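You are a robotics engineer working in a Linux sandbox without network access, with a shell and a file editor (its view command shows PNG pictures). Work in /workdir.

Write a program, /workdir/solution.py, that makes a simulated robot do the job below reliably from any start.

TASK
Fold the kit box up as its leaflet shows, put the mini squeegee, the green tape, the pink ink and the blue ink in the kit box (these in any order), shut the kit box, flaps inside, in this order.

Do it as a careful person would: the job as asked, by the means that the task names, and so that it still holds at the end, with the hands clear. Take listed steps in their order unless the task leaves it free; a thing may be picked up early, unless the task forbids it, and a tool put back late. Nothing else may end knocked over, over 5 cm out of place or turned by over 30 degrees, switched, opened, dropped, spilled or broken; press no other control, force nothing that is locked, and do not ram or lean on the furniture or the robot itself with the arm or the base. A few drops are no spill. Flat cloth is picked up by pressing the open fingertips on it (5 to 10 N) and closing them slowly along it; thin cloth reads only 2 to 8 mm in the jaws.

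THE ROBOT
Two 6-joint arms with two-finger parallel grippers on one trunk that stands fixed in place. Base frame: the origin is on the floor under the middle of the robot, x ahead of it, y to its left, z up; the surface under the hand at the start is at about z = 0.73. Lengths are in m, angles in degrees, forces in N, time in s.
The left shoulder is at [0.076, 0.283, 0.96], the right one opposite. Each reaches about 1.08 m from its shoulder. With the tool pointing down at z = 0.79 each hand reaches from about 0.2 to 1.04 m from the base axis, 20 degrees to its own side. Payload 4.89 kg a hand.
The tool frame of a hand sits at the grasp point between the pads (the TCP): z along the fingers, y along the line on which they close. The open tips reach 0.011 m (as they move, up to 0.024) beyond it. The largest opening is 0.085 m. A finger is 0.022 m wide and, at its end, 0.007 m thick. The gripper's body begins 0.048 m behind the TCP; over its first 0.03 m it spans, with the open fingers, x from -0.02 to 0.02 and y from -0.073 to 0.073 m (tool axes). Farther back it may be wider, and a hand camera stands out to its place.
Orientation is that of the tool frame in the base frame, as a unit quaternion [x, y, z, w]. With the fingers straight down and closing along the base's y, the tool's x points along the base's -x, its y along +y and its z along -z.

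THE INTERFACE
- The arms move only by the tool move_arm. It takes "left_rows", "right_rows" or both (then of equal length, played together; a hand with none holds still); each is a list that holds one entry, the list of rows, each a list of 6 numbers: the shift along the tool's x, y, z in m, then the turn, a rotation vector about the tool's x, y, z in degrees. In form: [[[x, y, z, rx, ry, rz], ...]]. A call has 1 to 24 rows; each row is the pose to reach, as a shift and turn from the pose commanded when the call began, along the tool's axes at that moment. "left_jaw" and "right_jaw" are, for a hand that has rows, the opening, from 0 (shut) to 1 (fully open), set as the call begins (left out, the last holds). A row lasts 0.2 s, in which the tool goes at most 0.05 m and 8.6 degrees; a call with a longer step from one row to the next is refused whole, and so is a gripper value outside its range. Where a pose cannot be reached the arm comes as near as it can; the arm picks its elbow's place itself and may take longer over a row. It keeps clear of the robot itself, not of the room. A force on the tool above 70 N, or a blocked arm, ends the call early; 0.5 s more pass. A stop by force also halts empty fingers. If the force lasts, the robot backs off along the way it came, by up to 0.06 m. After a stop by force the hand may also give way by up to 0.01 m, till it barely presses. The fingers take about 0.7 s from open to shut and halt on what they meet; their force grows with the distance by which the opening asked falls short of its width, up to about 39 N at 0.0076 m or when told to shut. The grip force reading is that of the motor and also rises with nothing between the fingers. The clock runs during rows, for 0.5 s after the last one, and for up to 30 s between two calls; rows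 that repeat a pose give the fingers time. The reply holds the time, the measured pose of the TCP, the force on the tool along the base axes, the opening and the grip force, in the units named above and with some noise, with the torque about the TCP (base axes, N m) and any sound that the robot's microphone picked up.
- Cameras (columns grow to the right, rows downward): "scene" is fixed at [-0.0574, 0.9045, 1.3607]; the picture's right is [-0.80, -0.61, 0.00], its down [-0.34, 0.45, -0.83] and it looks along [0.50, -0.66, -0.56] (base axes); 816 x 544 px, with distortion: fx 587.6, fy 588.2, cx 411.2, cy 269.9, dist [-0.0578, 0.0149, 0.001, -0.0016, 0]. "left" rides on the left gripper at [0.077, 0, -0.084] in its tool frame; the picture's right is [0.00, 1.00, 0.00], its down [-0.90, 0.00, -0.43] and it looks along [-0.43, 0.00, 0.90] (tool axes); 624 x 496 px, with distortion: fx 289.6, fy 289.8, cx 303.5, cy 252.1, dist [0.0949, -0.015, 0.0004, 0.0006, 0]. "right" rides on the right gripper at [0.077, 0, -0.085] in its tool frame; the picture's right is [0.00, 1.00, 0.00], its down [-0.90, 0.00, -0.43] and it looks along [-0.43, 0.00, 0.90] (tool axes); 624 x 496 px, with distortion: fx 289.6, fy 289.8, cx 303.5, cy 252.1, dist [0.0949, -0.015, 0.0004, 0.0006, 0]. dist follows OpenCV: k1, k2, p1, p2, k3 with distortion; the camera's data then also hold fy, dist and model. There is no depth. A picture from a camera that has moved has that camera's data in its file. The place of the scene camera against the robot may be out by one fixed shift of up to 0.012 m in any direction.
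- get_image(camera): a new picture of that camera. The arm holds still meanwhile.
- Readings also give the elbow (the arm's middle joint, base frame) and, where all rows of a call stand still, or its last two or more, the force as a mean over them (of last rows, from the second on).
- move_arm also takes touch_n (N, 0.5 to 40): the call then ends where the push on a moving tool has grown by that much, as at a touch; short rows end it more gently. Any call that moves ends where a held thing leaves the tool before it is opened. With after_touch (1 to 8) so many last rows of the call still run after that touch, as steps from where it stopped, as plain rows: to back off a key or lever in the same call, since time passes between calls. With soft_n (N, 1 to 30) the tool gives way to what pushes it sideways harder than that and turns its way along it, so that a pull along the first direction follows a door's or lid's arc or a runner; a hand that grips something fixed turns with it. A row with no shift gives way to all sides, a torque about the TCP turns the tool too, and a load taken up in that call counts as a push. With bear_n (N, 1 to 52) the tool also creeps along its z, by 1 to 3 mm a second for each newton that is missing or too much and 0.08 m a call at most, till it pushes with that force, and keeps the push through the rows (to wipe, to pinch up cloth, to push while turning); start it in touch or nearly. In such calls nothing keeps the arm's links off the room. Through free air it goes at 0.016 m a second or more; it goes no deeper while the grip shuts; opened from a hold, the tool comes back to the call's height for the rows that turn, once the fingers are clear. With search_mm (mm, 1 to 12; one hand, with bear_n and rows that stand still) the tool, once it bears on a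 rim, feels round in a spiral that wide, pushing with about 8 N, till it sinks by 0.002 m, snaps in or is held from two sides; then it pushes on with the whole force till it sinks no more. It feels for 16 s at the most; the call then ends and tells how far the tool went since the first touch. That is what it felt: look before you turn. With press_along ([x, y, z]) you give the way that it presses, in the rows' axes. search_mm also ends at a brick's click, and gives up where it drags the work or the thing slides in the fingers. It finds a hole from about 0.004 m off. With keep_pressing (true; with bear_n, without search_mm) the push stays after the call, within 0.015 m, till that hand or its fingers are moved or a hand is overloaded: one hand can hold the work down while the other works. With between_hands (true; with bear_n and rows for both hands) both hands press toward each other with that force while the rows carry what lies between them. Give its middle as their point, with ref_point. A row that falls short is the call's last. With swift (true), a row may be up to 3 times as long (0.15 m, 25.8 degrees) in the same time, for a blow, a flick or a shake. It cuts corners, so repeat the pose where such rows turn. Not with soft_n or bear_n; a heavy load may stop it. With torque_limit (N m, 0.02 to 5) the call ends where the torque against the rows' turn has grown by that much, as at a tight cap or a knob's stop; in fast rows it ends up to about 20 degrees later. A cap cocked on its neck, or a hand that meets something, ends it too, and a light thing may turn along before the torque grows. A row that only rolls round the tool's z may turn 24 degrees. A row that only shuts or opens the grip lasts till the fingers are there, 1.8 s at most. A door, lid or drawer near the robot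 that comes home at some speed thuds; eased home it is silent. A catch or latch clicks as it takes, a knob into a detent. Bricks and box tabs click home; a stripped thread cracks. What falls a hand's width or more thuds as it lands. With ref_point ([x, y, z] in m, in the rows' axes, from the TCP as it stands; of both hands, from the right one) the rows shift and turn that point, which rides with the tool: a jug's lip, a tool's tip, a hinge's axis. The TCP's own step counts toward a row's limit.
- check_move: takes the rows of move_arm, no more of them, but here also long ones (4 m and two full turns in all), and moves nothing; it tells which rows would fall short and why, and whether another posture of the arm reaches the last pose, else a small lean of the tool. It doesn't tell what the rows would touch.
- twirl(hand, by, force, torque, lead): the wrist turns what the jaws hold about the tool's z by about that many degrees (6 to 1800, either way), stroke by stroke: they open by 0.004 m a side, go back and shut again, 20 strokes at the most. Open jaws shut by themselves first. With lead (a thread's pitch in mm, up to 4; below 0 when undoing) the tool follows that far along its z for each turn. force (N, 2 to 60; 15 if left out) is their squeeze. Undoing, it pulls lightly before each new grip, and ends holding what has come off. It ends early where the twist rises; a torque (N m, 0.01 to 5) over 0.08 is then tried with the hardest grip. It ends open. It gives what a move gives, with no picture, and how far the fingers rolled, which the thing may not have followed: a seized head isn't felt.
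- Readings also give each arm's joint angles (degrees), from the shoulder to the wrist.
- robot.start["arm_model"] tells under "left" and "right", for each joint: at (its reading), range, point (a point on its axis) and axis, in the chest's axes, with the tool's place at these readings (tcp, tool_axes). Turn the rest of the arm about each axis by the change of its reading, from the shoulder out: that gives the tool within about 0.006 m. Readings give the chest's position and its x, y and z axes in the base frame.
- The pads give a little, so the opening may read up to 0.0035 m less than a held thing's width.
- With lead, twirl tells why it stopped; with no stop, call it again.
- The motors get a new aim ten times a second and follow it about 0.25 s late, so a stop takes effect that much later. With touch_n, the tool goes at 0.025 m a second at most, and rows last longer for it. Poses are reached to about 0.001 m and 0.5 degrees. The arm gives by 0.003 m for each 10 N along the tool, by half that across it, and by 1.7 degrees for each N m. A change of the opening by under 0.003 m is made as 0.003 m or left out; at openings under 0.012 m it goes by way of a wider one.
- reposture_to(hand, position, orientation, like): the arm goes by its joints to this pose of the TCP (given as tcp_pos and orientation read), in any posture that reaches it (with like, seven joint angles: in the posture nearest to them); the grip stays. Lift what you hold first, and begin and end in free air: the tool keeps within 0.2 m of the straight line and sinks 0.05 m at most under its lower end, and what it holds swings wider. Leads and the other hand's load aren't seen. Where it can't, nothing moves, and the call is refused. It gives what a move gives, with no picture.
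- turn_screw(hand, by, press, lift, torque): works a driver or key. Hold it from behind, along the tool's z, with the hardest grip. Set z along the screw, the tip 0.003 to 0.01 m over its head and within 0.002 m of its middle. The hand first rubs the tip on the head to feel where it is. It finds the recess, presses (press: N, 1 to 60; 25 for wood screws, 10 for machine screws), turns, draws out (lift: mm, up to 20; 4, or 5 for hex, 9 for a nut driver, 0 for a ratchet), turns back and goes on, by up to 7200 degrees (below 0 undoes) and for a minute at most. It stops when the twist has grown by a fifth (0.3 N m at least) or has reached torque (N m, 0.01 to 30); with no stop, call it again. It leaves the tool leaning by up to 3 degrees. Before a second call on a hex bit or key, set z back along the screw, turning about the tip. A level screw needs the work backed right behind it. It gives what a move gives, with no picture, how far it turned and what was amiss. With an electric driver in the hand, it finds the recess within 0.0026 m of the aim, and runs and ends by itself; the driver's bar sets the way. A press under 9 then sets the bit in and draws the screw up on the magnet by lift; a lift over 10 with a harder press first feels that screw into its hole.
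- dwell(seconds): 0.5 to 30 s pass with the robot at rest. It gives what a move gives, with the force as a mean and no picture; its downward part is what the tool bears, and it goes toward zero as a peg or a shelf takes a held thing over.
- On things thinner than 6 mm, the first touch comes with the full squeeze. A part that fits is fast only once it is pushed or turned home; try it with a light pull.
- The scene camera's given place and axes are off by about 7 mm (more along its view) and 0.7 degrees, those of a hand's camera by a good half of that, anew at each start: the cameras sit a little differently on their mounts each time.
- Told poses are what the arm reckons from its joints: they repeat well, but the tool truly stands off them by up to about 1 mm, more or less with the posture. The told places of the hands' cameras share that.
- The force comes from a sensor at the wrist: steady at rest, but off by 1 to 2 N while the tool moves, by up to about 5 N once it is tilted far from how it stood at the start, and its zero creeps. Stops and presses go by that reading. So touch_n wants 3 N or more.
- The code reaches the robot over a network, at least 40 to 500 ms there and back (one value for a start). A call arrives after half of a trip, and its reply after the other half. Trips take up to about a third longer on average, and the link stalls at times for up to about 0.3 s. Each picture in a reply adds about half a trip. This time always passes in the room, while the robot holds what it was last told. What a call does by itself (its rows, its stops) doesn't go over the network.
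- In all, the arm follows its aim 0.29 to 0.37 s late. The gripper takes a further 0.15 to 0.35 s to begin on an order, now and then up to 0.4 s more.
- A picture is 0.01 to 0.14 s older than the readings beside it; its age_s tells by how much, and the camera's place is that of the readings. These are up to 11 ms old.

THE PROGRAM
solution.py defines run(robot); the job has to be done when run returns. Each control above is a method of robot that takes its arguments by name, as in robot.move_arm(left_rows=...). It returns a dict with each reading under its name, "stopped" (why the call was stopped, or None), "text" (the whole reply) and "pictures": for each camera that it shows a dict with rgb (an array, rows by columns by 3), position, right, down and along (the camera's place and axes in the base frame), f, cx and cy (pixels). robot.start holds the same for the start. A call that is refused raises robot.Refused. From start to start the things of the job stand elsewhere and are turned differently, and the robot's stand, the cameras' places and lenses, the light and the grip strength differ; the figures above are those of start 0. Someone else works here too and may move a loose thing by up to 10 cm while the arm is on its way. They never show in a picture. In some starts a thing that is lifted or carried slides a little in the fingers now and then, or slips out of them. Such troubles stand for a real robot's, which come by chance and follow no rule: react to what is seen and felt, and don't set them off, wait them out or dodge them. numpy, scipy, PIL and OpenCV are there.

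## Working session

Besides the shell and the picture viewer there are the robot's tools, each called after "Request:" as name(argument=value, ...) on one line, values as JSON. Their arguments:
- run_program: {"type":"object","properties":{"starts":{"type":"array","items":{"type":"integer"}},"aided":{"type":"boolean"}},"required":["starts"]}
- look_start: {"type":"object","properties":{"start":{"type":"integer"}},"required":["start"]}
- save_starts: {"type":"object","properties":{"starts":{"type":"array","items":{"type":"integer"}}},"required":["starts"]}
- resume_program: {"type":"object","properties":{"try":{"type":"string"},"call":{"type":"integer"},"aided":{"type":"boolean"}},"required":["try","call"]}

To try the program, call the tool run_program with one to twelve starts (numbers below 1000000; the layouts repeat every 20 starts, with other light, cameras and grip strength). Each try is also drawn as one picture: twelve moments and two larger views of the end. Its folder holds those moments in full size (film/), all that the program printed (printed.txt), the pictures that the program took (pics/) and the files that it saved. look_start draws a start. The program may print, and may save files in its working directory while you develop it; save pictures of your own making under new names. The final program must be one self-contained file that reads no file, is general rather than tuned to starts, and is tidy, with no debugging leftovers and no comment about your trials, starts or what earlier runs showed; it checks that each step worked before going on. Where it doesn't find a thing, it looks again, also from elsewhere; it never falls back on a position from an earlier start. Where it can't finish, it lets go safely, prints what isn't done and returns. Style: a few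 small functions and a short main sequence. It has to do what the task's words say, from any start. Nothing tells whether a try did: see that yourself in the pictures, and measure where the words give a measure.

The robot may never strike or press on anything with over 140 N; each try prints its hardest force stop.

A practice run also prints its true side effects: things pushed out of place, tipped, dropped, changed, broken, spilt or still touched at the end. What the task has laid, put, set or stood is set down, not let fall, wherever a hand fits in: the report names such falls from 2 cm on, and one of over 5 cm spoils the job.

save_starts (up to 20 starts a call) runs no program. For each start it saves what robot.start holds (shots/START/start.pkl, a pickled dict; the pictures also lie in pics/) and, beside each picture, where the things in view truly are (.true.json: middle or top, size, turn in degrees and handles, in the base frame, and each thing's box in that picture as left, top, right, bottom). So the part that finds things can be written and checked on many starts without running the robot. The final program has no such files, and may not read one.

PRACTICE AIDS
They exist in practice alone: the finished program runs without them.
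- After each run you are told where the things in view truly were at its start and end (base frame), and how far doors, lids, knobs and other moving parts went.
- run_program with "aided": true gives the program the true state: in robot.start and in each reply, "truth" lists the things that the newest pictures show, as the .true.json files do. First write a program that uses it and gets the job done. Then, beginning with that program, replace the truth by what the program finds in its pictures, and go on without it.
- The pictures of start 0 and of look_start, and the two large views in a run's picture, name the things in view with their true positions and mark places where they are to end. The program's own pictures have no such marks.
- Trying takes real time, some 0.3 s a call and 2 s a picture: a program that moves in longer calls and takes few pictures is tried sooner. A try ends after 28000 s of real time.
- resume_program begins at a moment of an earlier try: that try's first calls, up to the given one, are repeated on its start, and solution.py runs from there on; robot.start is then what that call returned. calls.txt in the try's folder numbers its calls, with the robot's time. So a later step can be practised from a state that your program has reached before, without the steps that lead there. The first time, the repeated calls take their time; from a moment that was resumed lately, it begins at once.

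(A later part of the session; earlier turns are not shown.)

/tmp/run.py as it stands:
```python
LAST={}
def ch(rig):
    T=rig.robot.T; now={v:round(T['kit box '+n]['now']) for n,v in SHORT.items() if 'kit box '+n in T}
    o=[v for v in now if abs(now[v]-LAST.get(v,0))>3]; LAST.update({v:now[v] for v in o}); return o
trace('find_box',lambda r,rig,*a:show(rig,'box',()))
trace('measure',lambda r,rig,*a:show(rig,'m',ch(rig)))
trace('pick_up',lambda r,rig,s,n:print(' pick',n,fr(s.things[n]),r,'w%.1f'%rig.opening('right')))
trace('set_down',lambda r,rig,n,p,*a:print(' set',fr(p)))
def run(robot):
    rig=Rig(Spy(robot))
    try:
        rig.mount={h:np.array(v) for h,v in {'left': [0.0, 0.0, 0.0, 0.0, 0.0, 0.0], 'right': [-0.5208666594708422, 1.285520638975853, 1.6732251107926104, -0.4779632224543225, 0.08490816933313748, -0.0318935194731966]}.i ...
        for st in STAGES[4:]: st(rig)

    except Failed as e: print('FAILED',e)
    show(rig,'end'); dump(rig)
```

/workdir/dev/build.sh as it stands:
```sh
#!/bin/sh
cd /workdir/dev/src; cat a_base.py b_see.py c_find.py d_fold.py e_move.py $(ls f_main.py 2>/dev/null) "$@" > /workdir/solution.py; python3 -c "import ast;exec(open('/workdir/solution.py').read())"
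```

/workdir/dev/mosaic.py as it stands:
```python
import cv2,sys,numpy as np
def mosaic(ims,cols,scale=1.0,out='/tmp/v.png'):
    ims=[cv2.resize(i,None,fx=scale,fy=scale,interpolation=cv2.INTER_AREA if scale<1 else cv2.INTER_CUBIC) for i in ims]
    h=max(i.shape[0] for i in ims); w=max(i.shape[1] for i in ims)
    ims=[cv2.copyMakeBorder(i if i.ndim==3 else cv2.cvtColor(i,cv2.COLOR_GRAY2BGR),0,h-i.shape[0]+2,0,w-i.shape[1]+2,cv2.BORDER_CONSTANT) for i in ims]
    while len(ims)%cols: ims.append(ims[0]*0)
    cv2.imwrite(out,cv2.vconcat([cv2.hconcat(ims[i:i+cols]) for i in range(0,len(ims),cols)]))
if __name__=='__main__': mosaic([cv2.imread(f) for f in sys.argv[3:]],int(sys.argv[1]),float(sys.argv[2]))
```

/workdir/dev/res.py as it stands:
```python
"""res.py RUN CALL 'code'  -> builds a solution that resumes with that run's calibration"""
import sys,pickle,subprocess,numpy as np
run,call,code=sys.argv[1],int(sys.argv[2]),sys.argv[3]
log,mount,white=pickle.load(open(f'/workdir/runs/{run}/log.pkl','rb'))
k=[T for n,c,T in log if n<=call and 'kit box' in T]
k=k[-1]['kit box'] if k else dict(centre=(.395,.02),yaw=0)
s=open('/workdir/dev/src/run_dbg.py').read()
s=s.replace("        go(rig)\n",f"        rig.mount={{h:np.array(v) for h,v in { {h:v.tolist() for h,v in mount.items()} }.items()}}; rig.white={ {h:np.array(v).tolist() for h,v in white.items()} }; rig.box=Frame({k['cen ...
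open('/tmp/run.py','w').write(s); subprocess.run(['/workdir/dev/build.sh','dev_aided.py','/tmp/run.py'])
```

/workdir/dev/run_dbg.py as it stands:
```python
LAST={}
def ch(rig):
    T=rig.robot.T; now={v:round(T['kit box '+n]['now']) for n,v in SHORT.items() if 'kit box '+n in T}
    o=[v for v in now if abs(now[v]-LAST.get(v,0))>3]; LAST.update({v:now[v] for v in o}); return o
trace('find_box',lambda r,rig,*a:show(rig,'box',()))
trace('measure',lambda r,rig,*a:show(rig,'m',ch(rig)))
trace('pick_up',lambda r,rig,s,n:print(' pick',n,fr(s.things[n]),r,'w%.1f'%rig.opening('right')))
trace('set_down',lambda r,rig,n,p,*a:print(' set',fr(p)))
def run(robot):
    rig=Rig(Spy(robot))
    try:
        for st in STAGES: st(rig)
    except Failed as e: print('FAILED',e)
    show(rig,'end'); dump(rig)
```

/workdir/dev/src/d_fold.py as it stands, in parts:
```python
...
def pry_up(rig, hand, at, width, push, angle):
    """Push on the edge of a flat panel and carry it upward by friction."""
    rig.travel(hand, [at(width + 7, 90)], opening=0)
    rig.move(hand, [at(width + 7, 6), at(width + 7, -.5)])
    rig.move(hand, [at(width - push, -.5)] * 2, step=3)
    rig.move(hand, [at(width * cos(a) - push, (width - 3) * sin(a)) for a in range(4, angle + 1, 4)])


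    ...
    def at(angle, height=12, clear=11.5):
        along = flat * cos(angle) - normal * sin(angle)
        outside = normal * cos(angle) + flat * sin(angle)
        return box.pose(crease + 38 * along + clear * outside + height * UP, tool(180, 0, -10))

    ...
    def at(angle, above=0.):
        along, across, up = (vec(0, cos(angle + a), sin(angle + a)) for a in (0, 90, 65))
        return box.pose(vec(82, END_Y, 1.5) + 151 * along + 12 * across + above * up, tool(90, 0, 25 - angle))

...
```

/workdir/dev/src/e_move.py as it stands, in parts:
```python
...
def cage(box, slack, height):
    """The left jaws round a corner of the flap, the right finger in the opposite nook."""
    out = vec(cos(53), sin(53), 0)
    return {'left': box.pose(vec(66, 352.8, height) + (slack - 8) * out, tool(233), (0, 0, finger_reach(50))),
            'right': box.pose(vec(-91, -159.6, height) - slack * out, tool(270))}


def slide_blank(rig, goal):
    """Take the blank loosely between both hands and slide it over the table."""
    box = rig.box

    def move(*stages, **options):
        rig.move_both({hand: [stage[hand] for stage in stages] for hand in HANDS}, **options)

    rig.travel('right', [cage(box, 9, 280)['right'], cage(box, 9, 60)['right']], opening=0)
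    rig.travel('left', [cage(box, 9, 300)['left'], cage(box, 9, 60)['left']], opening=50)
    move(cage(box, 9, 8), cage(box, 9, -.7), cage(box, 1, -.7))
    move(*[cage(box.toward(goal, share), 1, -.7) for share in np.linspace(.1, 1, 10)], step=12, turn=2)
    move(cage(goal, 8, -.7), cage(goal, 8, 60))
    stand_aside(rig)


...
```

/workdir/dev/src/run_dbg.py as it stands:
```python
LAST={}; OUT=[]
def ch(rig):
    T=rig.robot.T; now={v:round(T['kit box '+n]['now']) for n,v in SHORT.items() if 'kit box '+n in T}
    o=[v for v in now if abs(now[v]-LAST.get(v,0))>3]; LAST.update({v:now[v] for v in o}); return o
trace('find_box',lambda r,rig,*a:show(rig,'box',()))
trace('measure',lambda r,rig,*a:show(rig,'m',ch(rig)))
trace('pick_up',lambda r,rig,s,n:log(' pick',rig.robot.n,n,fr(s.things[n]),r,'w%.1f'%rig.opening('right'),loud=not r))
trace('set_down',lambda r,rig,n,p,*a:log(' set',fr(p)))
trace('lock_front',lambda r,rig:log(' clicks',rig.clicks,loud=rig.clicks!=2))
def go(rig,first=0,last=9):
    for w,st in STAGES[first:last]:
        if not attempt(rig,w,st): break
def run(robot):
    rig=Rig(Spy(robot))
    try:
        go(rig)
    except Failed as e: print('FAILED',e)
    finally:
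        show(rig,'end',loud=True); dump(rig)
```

View /workdir/runs/050_start21/film.png

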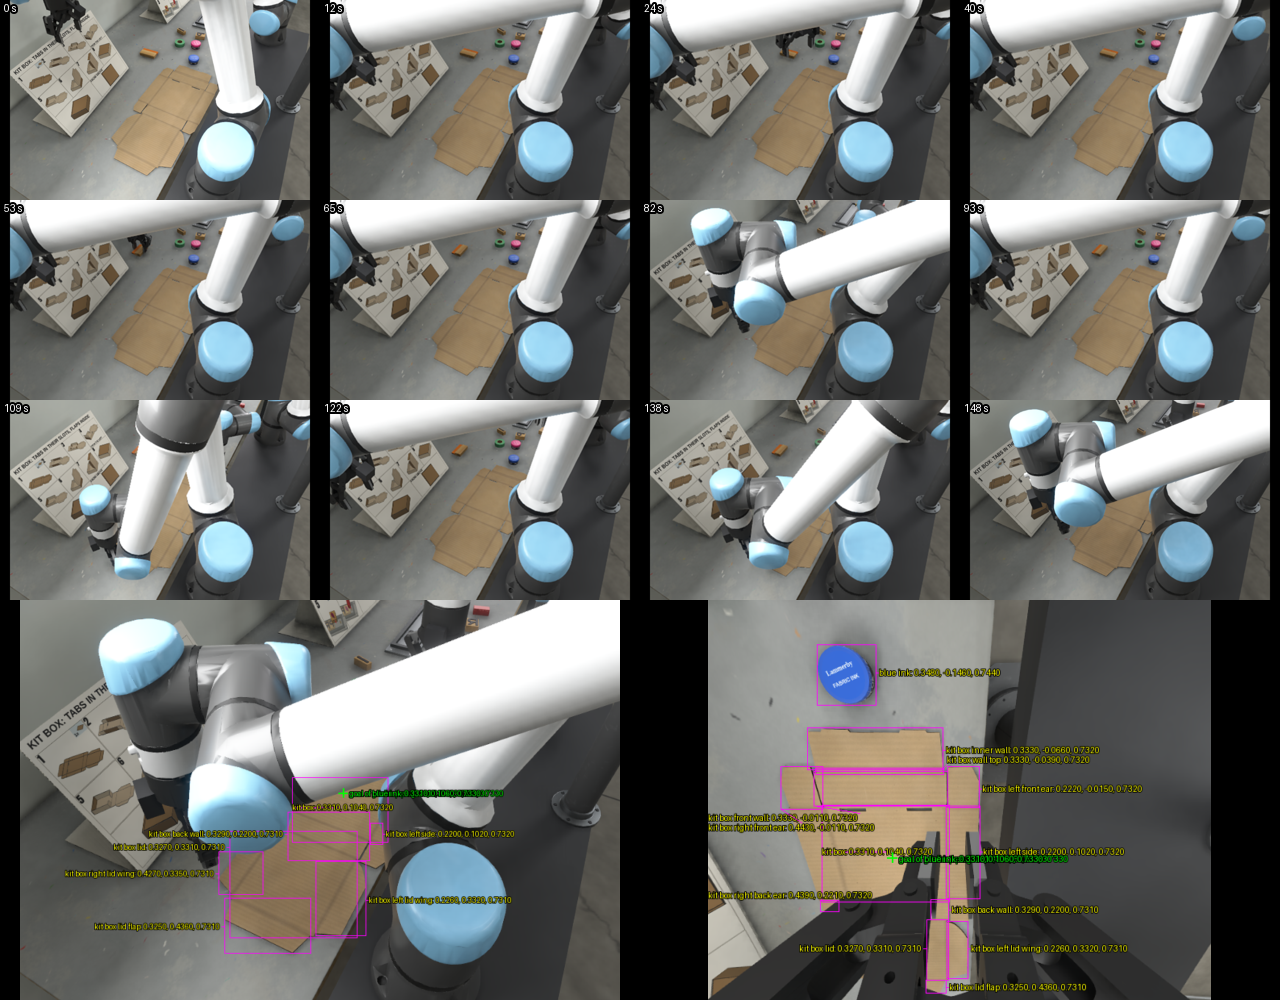

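```bash
cd /workdir/dev; python3 res.py 050_start21 38 "
box=rig.box=Frame(319,98.5,-1)
print(rig.reading['text'])
for z in (40,20,10,6,3,1,-.7):
    rig.move('right',[cage(box,9,z)['right']]*3,step=8,touch_n=20); print(z,rig.spot('right'),rig.force('right'),rig.reading['right_wrist_torque'],rig.reading['stopped'])
rig.robot.get_image(camera='right');rig.robot.get_image(camera='scene')"
```

```text
(no output)
```

Request:
resume_program(try="050_start21", call=38, aided=true)

```text
start 21: the program ran to its end; ended at 85 s after 9 calls; force stops 0; side effects: none; picture: runs/051_start21/film.png
truly, at the start (base frame, m): kit box middle [0.319, 0.099, 0.731], turned -1.0 degrees; mini squeegee middle [0.568, -0.101, 0.739], turned 3.0 degrees; kit box inside top [0.319, 0.101, 0.733], turned -1.0 degrees; green tape middle [0.467, -0.246, 0.739], turned -12.0 degrees; pink ink middle [0.384, -0.263, 0.744], turned -50.0 degrees; blue ink middle [0.348, -0.146, 0.744], turned -158.0 degrees; box leaflet middle [0.683, 0.251, 0.863], turned -87.0 degrees; type leaflet middle [0.714, -0.61, 0.863], turned -90.0 degrees; letter i block middle [0.505, -0.35, 0.742], turned -110.0 degrees; kit box right back ear middle [0.431, 0.213, 0.731], turned to 0.0 degrees (shut 90.0, open 0.0); kit box right lid wing middle [0.423, 0.327, 0.731], turned to 0.0 degrees (shut 90.0, open 0.0); kit box right side middle [0.43, 0.097, 0.731], turned to 0.0 degrees (shut 90.0, open 0.0); letter p block middle [0.395, -0.355, 0.742], turned -78.0 degrees
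truly, at the end (base frame, m): kit box middle [0.319, 0.099, 0.731], turned -1.0 degrees; mini squeegee middle [0.621, -0.102, 0.739], turned 90.0 degrees; green tape middle [0.467, -0.246, 0.739], turned -12.0 degrees; kit box left front ear middle [0.207, -0.017, 0.731], turned to -0.0 degrees (shut 90.0, open 0.0); kit box inner wall middle [0.317, -0.071, 0.731], turned to 0.0 degrees (shut 90.0, open 0.0); kit box wall top middle [0.317, -0.044, 0.731], turned to -0.0 degrees (shut 90.0, open 0.0); kit box lid flap middle [0.324, 0.431, 0.731], turned to 0.0 degrees (shut 90.0, open 0.0); kit box front wall middle [0.317, -0.017, 0.731], turned to -0.0 degrees (shut 90.0, open 0.0); kit box lid middle [0.322, 0.325, 0.731], turned to 0.0 degrees (shut 90.0, open 0.0); kit box left side middle [0.208, 0.101, 0.731], turned to 0.0 degrees (shut 90.0, open 0.0); kit box left lid wing middle [0.222, 0.33, 0.731], turned to 0.0 degrees (shut 90.0, open 0.0); kit box back wall middle [0.321, 0.215, 0.731], turned to -0.0 degrees (shut 90.0, open 0.0); kit box right side middle [0.43, 0.097, 0.731], turned to 0.0 degrees (shut 90.0, open 0.0); kit box left back ear middle [0.21, 0.216, 0.731], turned to 0.0 degrees (shut 90.0, open 0.0); box leaflet middle [0.683, 0.251, 0.863], turned -87.0 degrees; letter i block middle [0.505, -0.35, 0.742], turned -110.0 degrees
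truly, parts that move: kit box right back ear turns from 90 (shut) to 0 (open) degrees: 0 at the start, 0 to 0 on the way, 0 at the end; kit box right lid wing turns from 90 (shut) to 0 (open) degrees: 0 at the start, 0 to 0 on the way, 0 at the end; kit box right side turns from 90 (shut) to 0 (open) degrees: 0 at the start, 0 to 0 on the way, 0 at the end; kit box lid flap turns from 90 (shut) to 0 (open) degrees: 0 at the start, 0 to 0 on the way, 0 at the end; kit box lid turns from 90 (shut) to 0 (open) degrees: 0 at the start, 0 to 0 on the way, 0 at the end; kit box back wall turns from 90 (shut) to 0 (open) degrees: -0 at the start, -0 to -0 on the way, -0 at the end; kit box left back ear turns from 90 (shut) to 0 (open) degrees: 0 at the start, 0 to 0 on the way, 0 at the end; kit box left lid wing turns from 90 (shut) to 0 (open) degrees: 0 at the start, 0 to 0 on the way, 0 at the end
time_s: 74.3
left_tcp_pos: [0.3907, 0.4512, 0.8108]
left_orientation: [-0.438, 0.899, 0.0, -0.001]
left_wrist_force: [-1.4, 1.3, 0.1]
left_mean force: [-0.25, 1.51, -0.18]
left_wrist_torque: [-0.16, -0.21, 0.0]
left_grip_width: 0.0505
left_grip_force: 0.1
left_joint angles: [-29.1, -0.6, 0.0, 148.4, 147.7, 90.1, 22.9]
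left_elbow: [0.0602, 0.412, 1.385]
right_tcp_pos: [0.2188, -0.0667, 0.8143]
right_orientation: [-0.7, 0.714, 0.0, 0.0]
right_wrist_force: [-0.5, -0.1, 0.9]
right_mean force: [-0.42, -0.07, 0.85]
right_wrist_torque: [0.01, -0.06, 0.01]
right_grip_width: 0.0
right_grip_force: 18.8
right_joint angles: [45.5, 6.2, 0.0, 140.1, 146.2, 90.0, -43.3]
right_elbow: [0.087, -0.382, 1.3831]
left joints allow a turn about the tool's z of: [190.0, -150.0]
chest position: [0.0001, 0.0001, 0.9599]
chest axes: [[1.0, 0.0, 0.0], [0.0, 1.0, 0.0], [0.0, 0.0, 1.0]]
40 [219.5 -66.8 769.3] [-0.2 -0.2  0.5] [0.05, -0.03, 0.01] None
20 [219.6 -66.7 750.1] [-0.4  0.2  0.7] [-0.02, -0.05, 0.01] None
10 [219.7 -66.6 739.7] [-0.4  0.3  0.9] [-0.03, -0.06, 0.02] None
6 [219.7 -66.6 735.4] [-0.6  0.3  0.8] [-0.04, -0.07, 0.02] None
3 [219.7 -66.4 732.5] [-0.5  0.3  0.8] [-0.03, -0.08, 0.03] None
1 [219.8 -66.3 730.8] [-0.5  0.1  0.8] [-0.01, -0.06, 0.02] None
-0.7 [219.7 -66.5 729.8] [-1.  -0.2  4.4] [-0.01, -0.1, 0.0] None
#47 end F5 [319,98,-1.0] err(0.0,-0.5)
```

```bash
cd /workdir/dev/src; python3 - <<'E'
def sub(f,a,b,n=1):
    s=open(f).read(); assert s.count(a)>=1,(f,a); open(f,'w').write(s.replace(a,b) if n==0 else s.replace(a,b,n))
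sub('d_fold.py','''    rig.move(hand, [at(width + 7, 6), at(width + 7, -.5)])
    rig.move(hand, [at(width - push, -.5)] * 2, step=3)
''','''    rig.move(hand, [at(width + 7, 15), at(width + 7, 6)])
    rig.move(hand, [at(width + 7, -.5)] + [at(width - push, -.5)] * 2, step=3)
''')
sub('e_move.py','''    move(cage(box, 9, 8), cage(box, 9, -.7), cage(box, 1, -.7))
''','''    move(cage(box, 9, 15), cage(box, 9, 6))
    move(cage(box, 9, -.7), cage(box, 1, -.7), step=3)
''')
E
cd /workdir; ls *.png dev/*.png /tmp/*.png 2>/dev/null | head -30; ls runs | head -12; ls runs/001*/pics runs/002*/pics | head -40
```

```text
/tmp/layouts.png
/tmp/m0.png
/tmp/m1.png
/tmp/o0.png
/tmp/o1.png
/tmp/o2.png
/tmp/v.png
002_start1
003_start0
004_start16
005_start16
006_start16
007_start16
008_start16
009_start16
010_start0
011_start16
012_start16
013_start16
runs/002_start1/pics:
000_left.json
000_left.png
000_right.json
000_right.png
000_scene.json
000_scene.png
002_left.json
002_left.png
004_left.json
004_left.png
007_left.json
007_left.png
009_left.json
009_left.png
011_left.json
011_left.png
014_left.json
014_left.png
016_left.json
016_left.png
019_left.json
019_left.png
021_left.json
021_left.png
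024_left.json
024_left.png
026_left.json
026_left.png
028_left.json
028_left.pngls: cannot access 'runs/001*/pics': No such file or directory
```

```bash
cd /workdir; python3 dev/mosaic.py 4 0.5 $(ls runs/002_start1/pics/0*_left.png | head -12)
```

```text
(no output)
```

View /tmp/v.png

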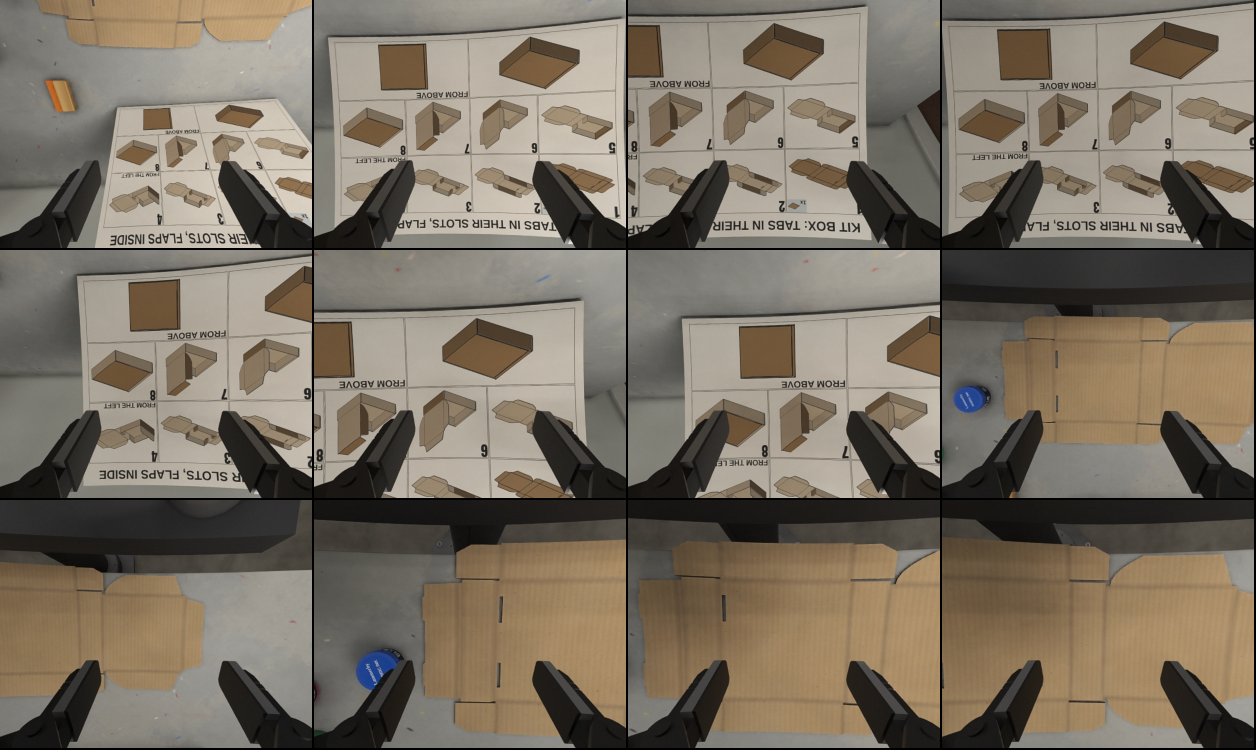

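```bash
cd /workdir; python3 - <<'E'
import cv2,glob
f=sorted(glob.glob('runs/002_start1/pics/0*_left.png'))
a=[cv2.rotate(cv2.imread(f[i]),cv2.ROTATE_180) for i in (3,2)]
a=[cv2.resize(x[:400],None,fx=1.9,fy=1.9,interpolation=cv2.INTER_CUBIC)[:560] for x in a]
cv2.imwrite('/tmp/v.png',cv2.vconcat(a))
E
```

```text
(no output)
```

View /tmp/v.png

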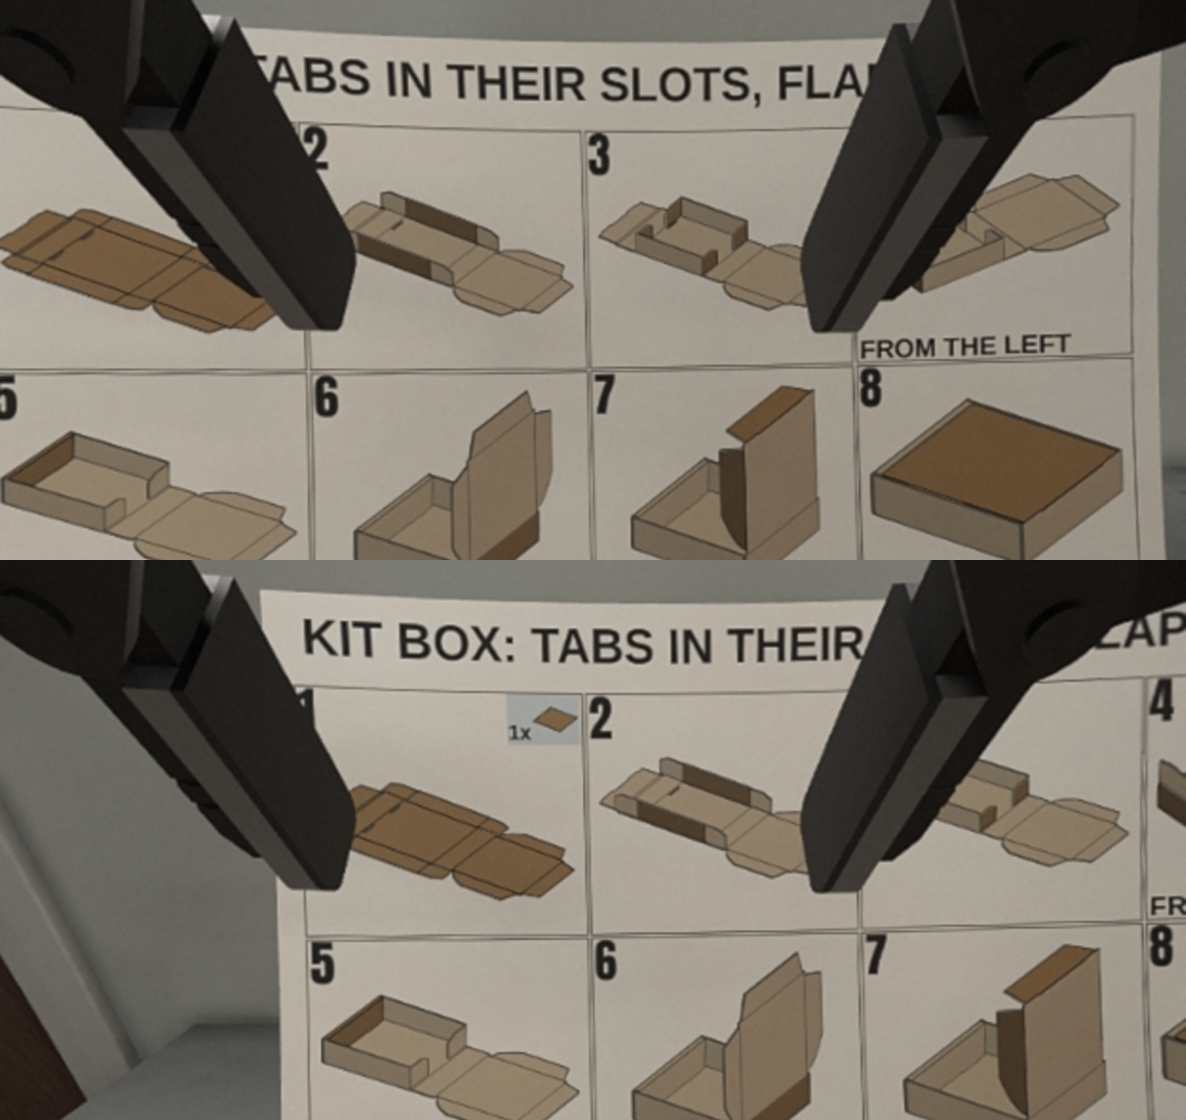

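```bash
cd /workdir/dev; ./build.sh dev_aided.py run_dbg.py; cat ../runs/050_start23/log.txt | cut -c1-150
```

```text
#13 box F1 [436,188,-19.1] err(-0.9,-0.2) 
#20 box F1 [436,188,-19.1] err(-0.9,-0.0) 
 pick 27 pink ink (267,-34,63) True w49.2
 set (324,-140,240)
#36 box F1 [436,188,-19.1] err(-0.9,-0.0) 
 pick 43 mini squeegee (563,-48,63) True w49.9
 set (608,-144,270)
#52 box F1 [436,188,-19.1] err(-0.9,0.0) 
#64 box F7 [391,160,0.8] err(-0.3,0.3) 
#70 m F2 [390,160,0.8] err(-0.8,0.2) 
#83 m F20 [389,160,0.7] err(-0.8,0.4) RS82
#96 m F16 [393,161,0.9] err(-0.4,-0.4) LS82
#102 m F1 [392,161,0.9] err(-0.7,-0.2) LS77 LFE92
#108 m F1 [392,161,0.9] err(-0.8,-0.2) RS77 RFE91
#124 m F17 [392,162,0.8] err(-1.0,-0.5) FW50 IW83
   ! 139 ['stopped in row 2 (right hand): the held thing left the tool; the commanded pose is now the measured one']
   ! 145 ['stopped in row 3 (left hand): the held thing left the tool; the commanded pose is now the measured one']
   ! 155 ['heard: click, click']
 clicks 2
#165 m F58 [394,161,0.8] err(-0.5,-0.3) LS89 RS89 FW89 WT90 IW90
   ! 166 ['stopped in row 3 (left hand): the held thing left the tool; the commanded pose is now the measured one']
#173 box F2 [395,160,0.6] err(-0.1,-0.9) 
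#185 box F1 [395,20,-0.1] err(-0.4,-0.8) 
#191 m F3 [394,20,-0.1] err(-0.6,-0.6) 
#197 m F2 [395,21,-0.0] err(0.1,-0.4) LBE94
#203 m F2 [394,21,-0.1] err(-0.7,-0.5) RBE94
#216 m F18 [394,21,-0.1] err(-0.9,-1.4) RW94
#229 m F21 [397,21,-0.1] err(-0.5,-0.6) LW93
   ! 230 ['stopped in row 3 (left hand): the held thing left the tool; the commanded pose is now the measured one']
#234 m F2 [397,21,-0.1] err(-1.1,-0.6) 
   ! 251 ['stopped in row 4 (right hand): the held thing left the tool; the commanded pose is now the measured one']
#255 m F31 [397,20,-0.2] err(-1.4,-1.1) FL57
#275 m F5 [396,24,-0.1] err(-0.7,-0.2) WT86 RW90
#279 m F1 [396,23,-0.1] err(-0.6,-0.8) 
 pick 287 green tape (438,-178,45) True w51.6
 set (373,71,270)
#294 m F1 [396,23,-0.1] err(-0.8,-0.9) BW37
 pick 302 pink ink (326,-142,0) True w49.2
 set (436,71,270)
#309 m F1 [396,23,-0.1] err(-1.0,-0.7) 
 pick 317 mini squeegee (608,-144,90) True w49.9
 set (420,-1,270)
#324 m F1 [396,23,-0.2] err(-0.8,-0.9) 
 pick 332 blue ink (275,-203,0) True w49.7
 set (356,-2,270)
#339 m F1 [396,23,-0.2] err(-0.9,-0.7) 
#343 m F1 [396,23,-0.1] err(-0.8,-1.0) 
#361 m F5 [397,25,-0.1] err(-1.3,-1.0) IW94 LID94 FL85
#364 end F1 [397,25,-0.1] err(-1.3,-1.0) LS90 RS91 LFE90 RFE90 LBE89 RBE90 FW89 WT86 IW94 BW88 LID94 LW92 RW90 FL85
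```

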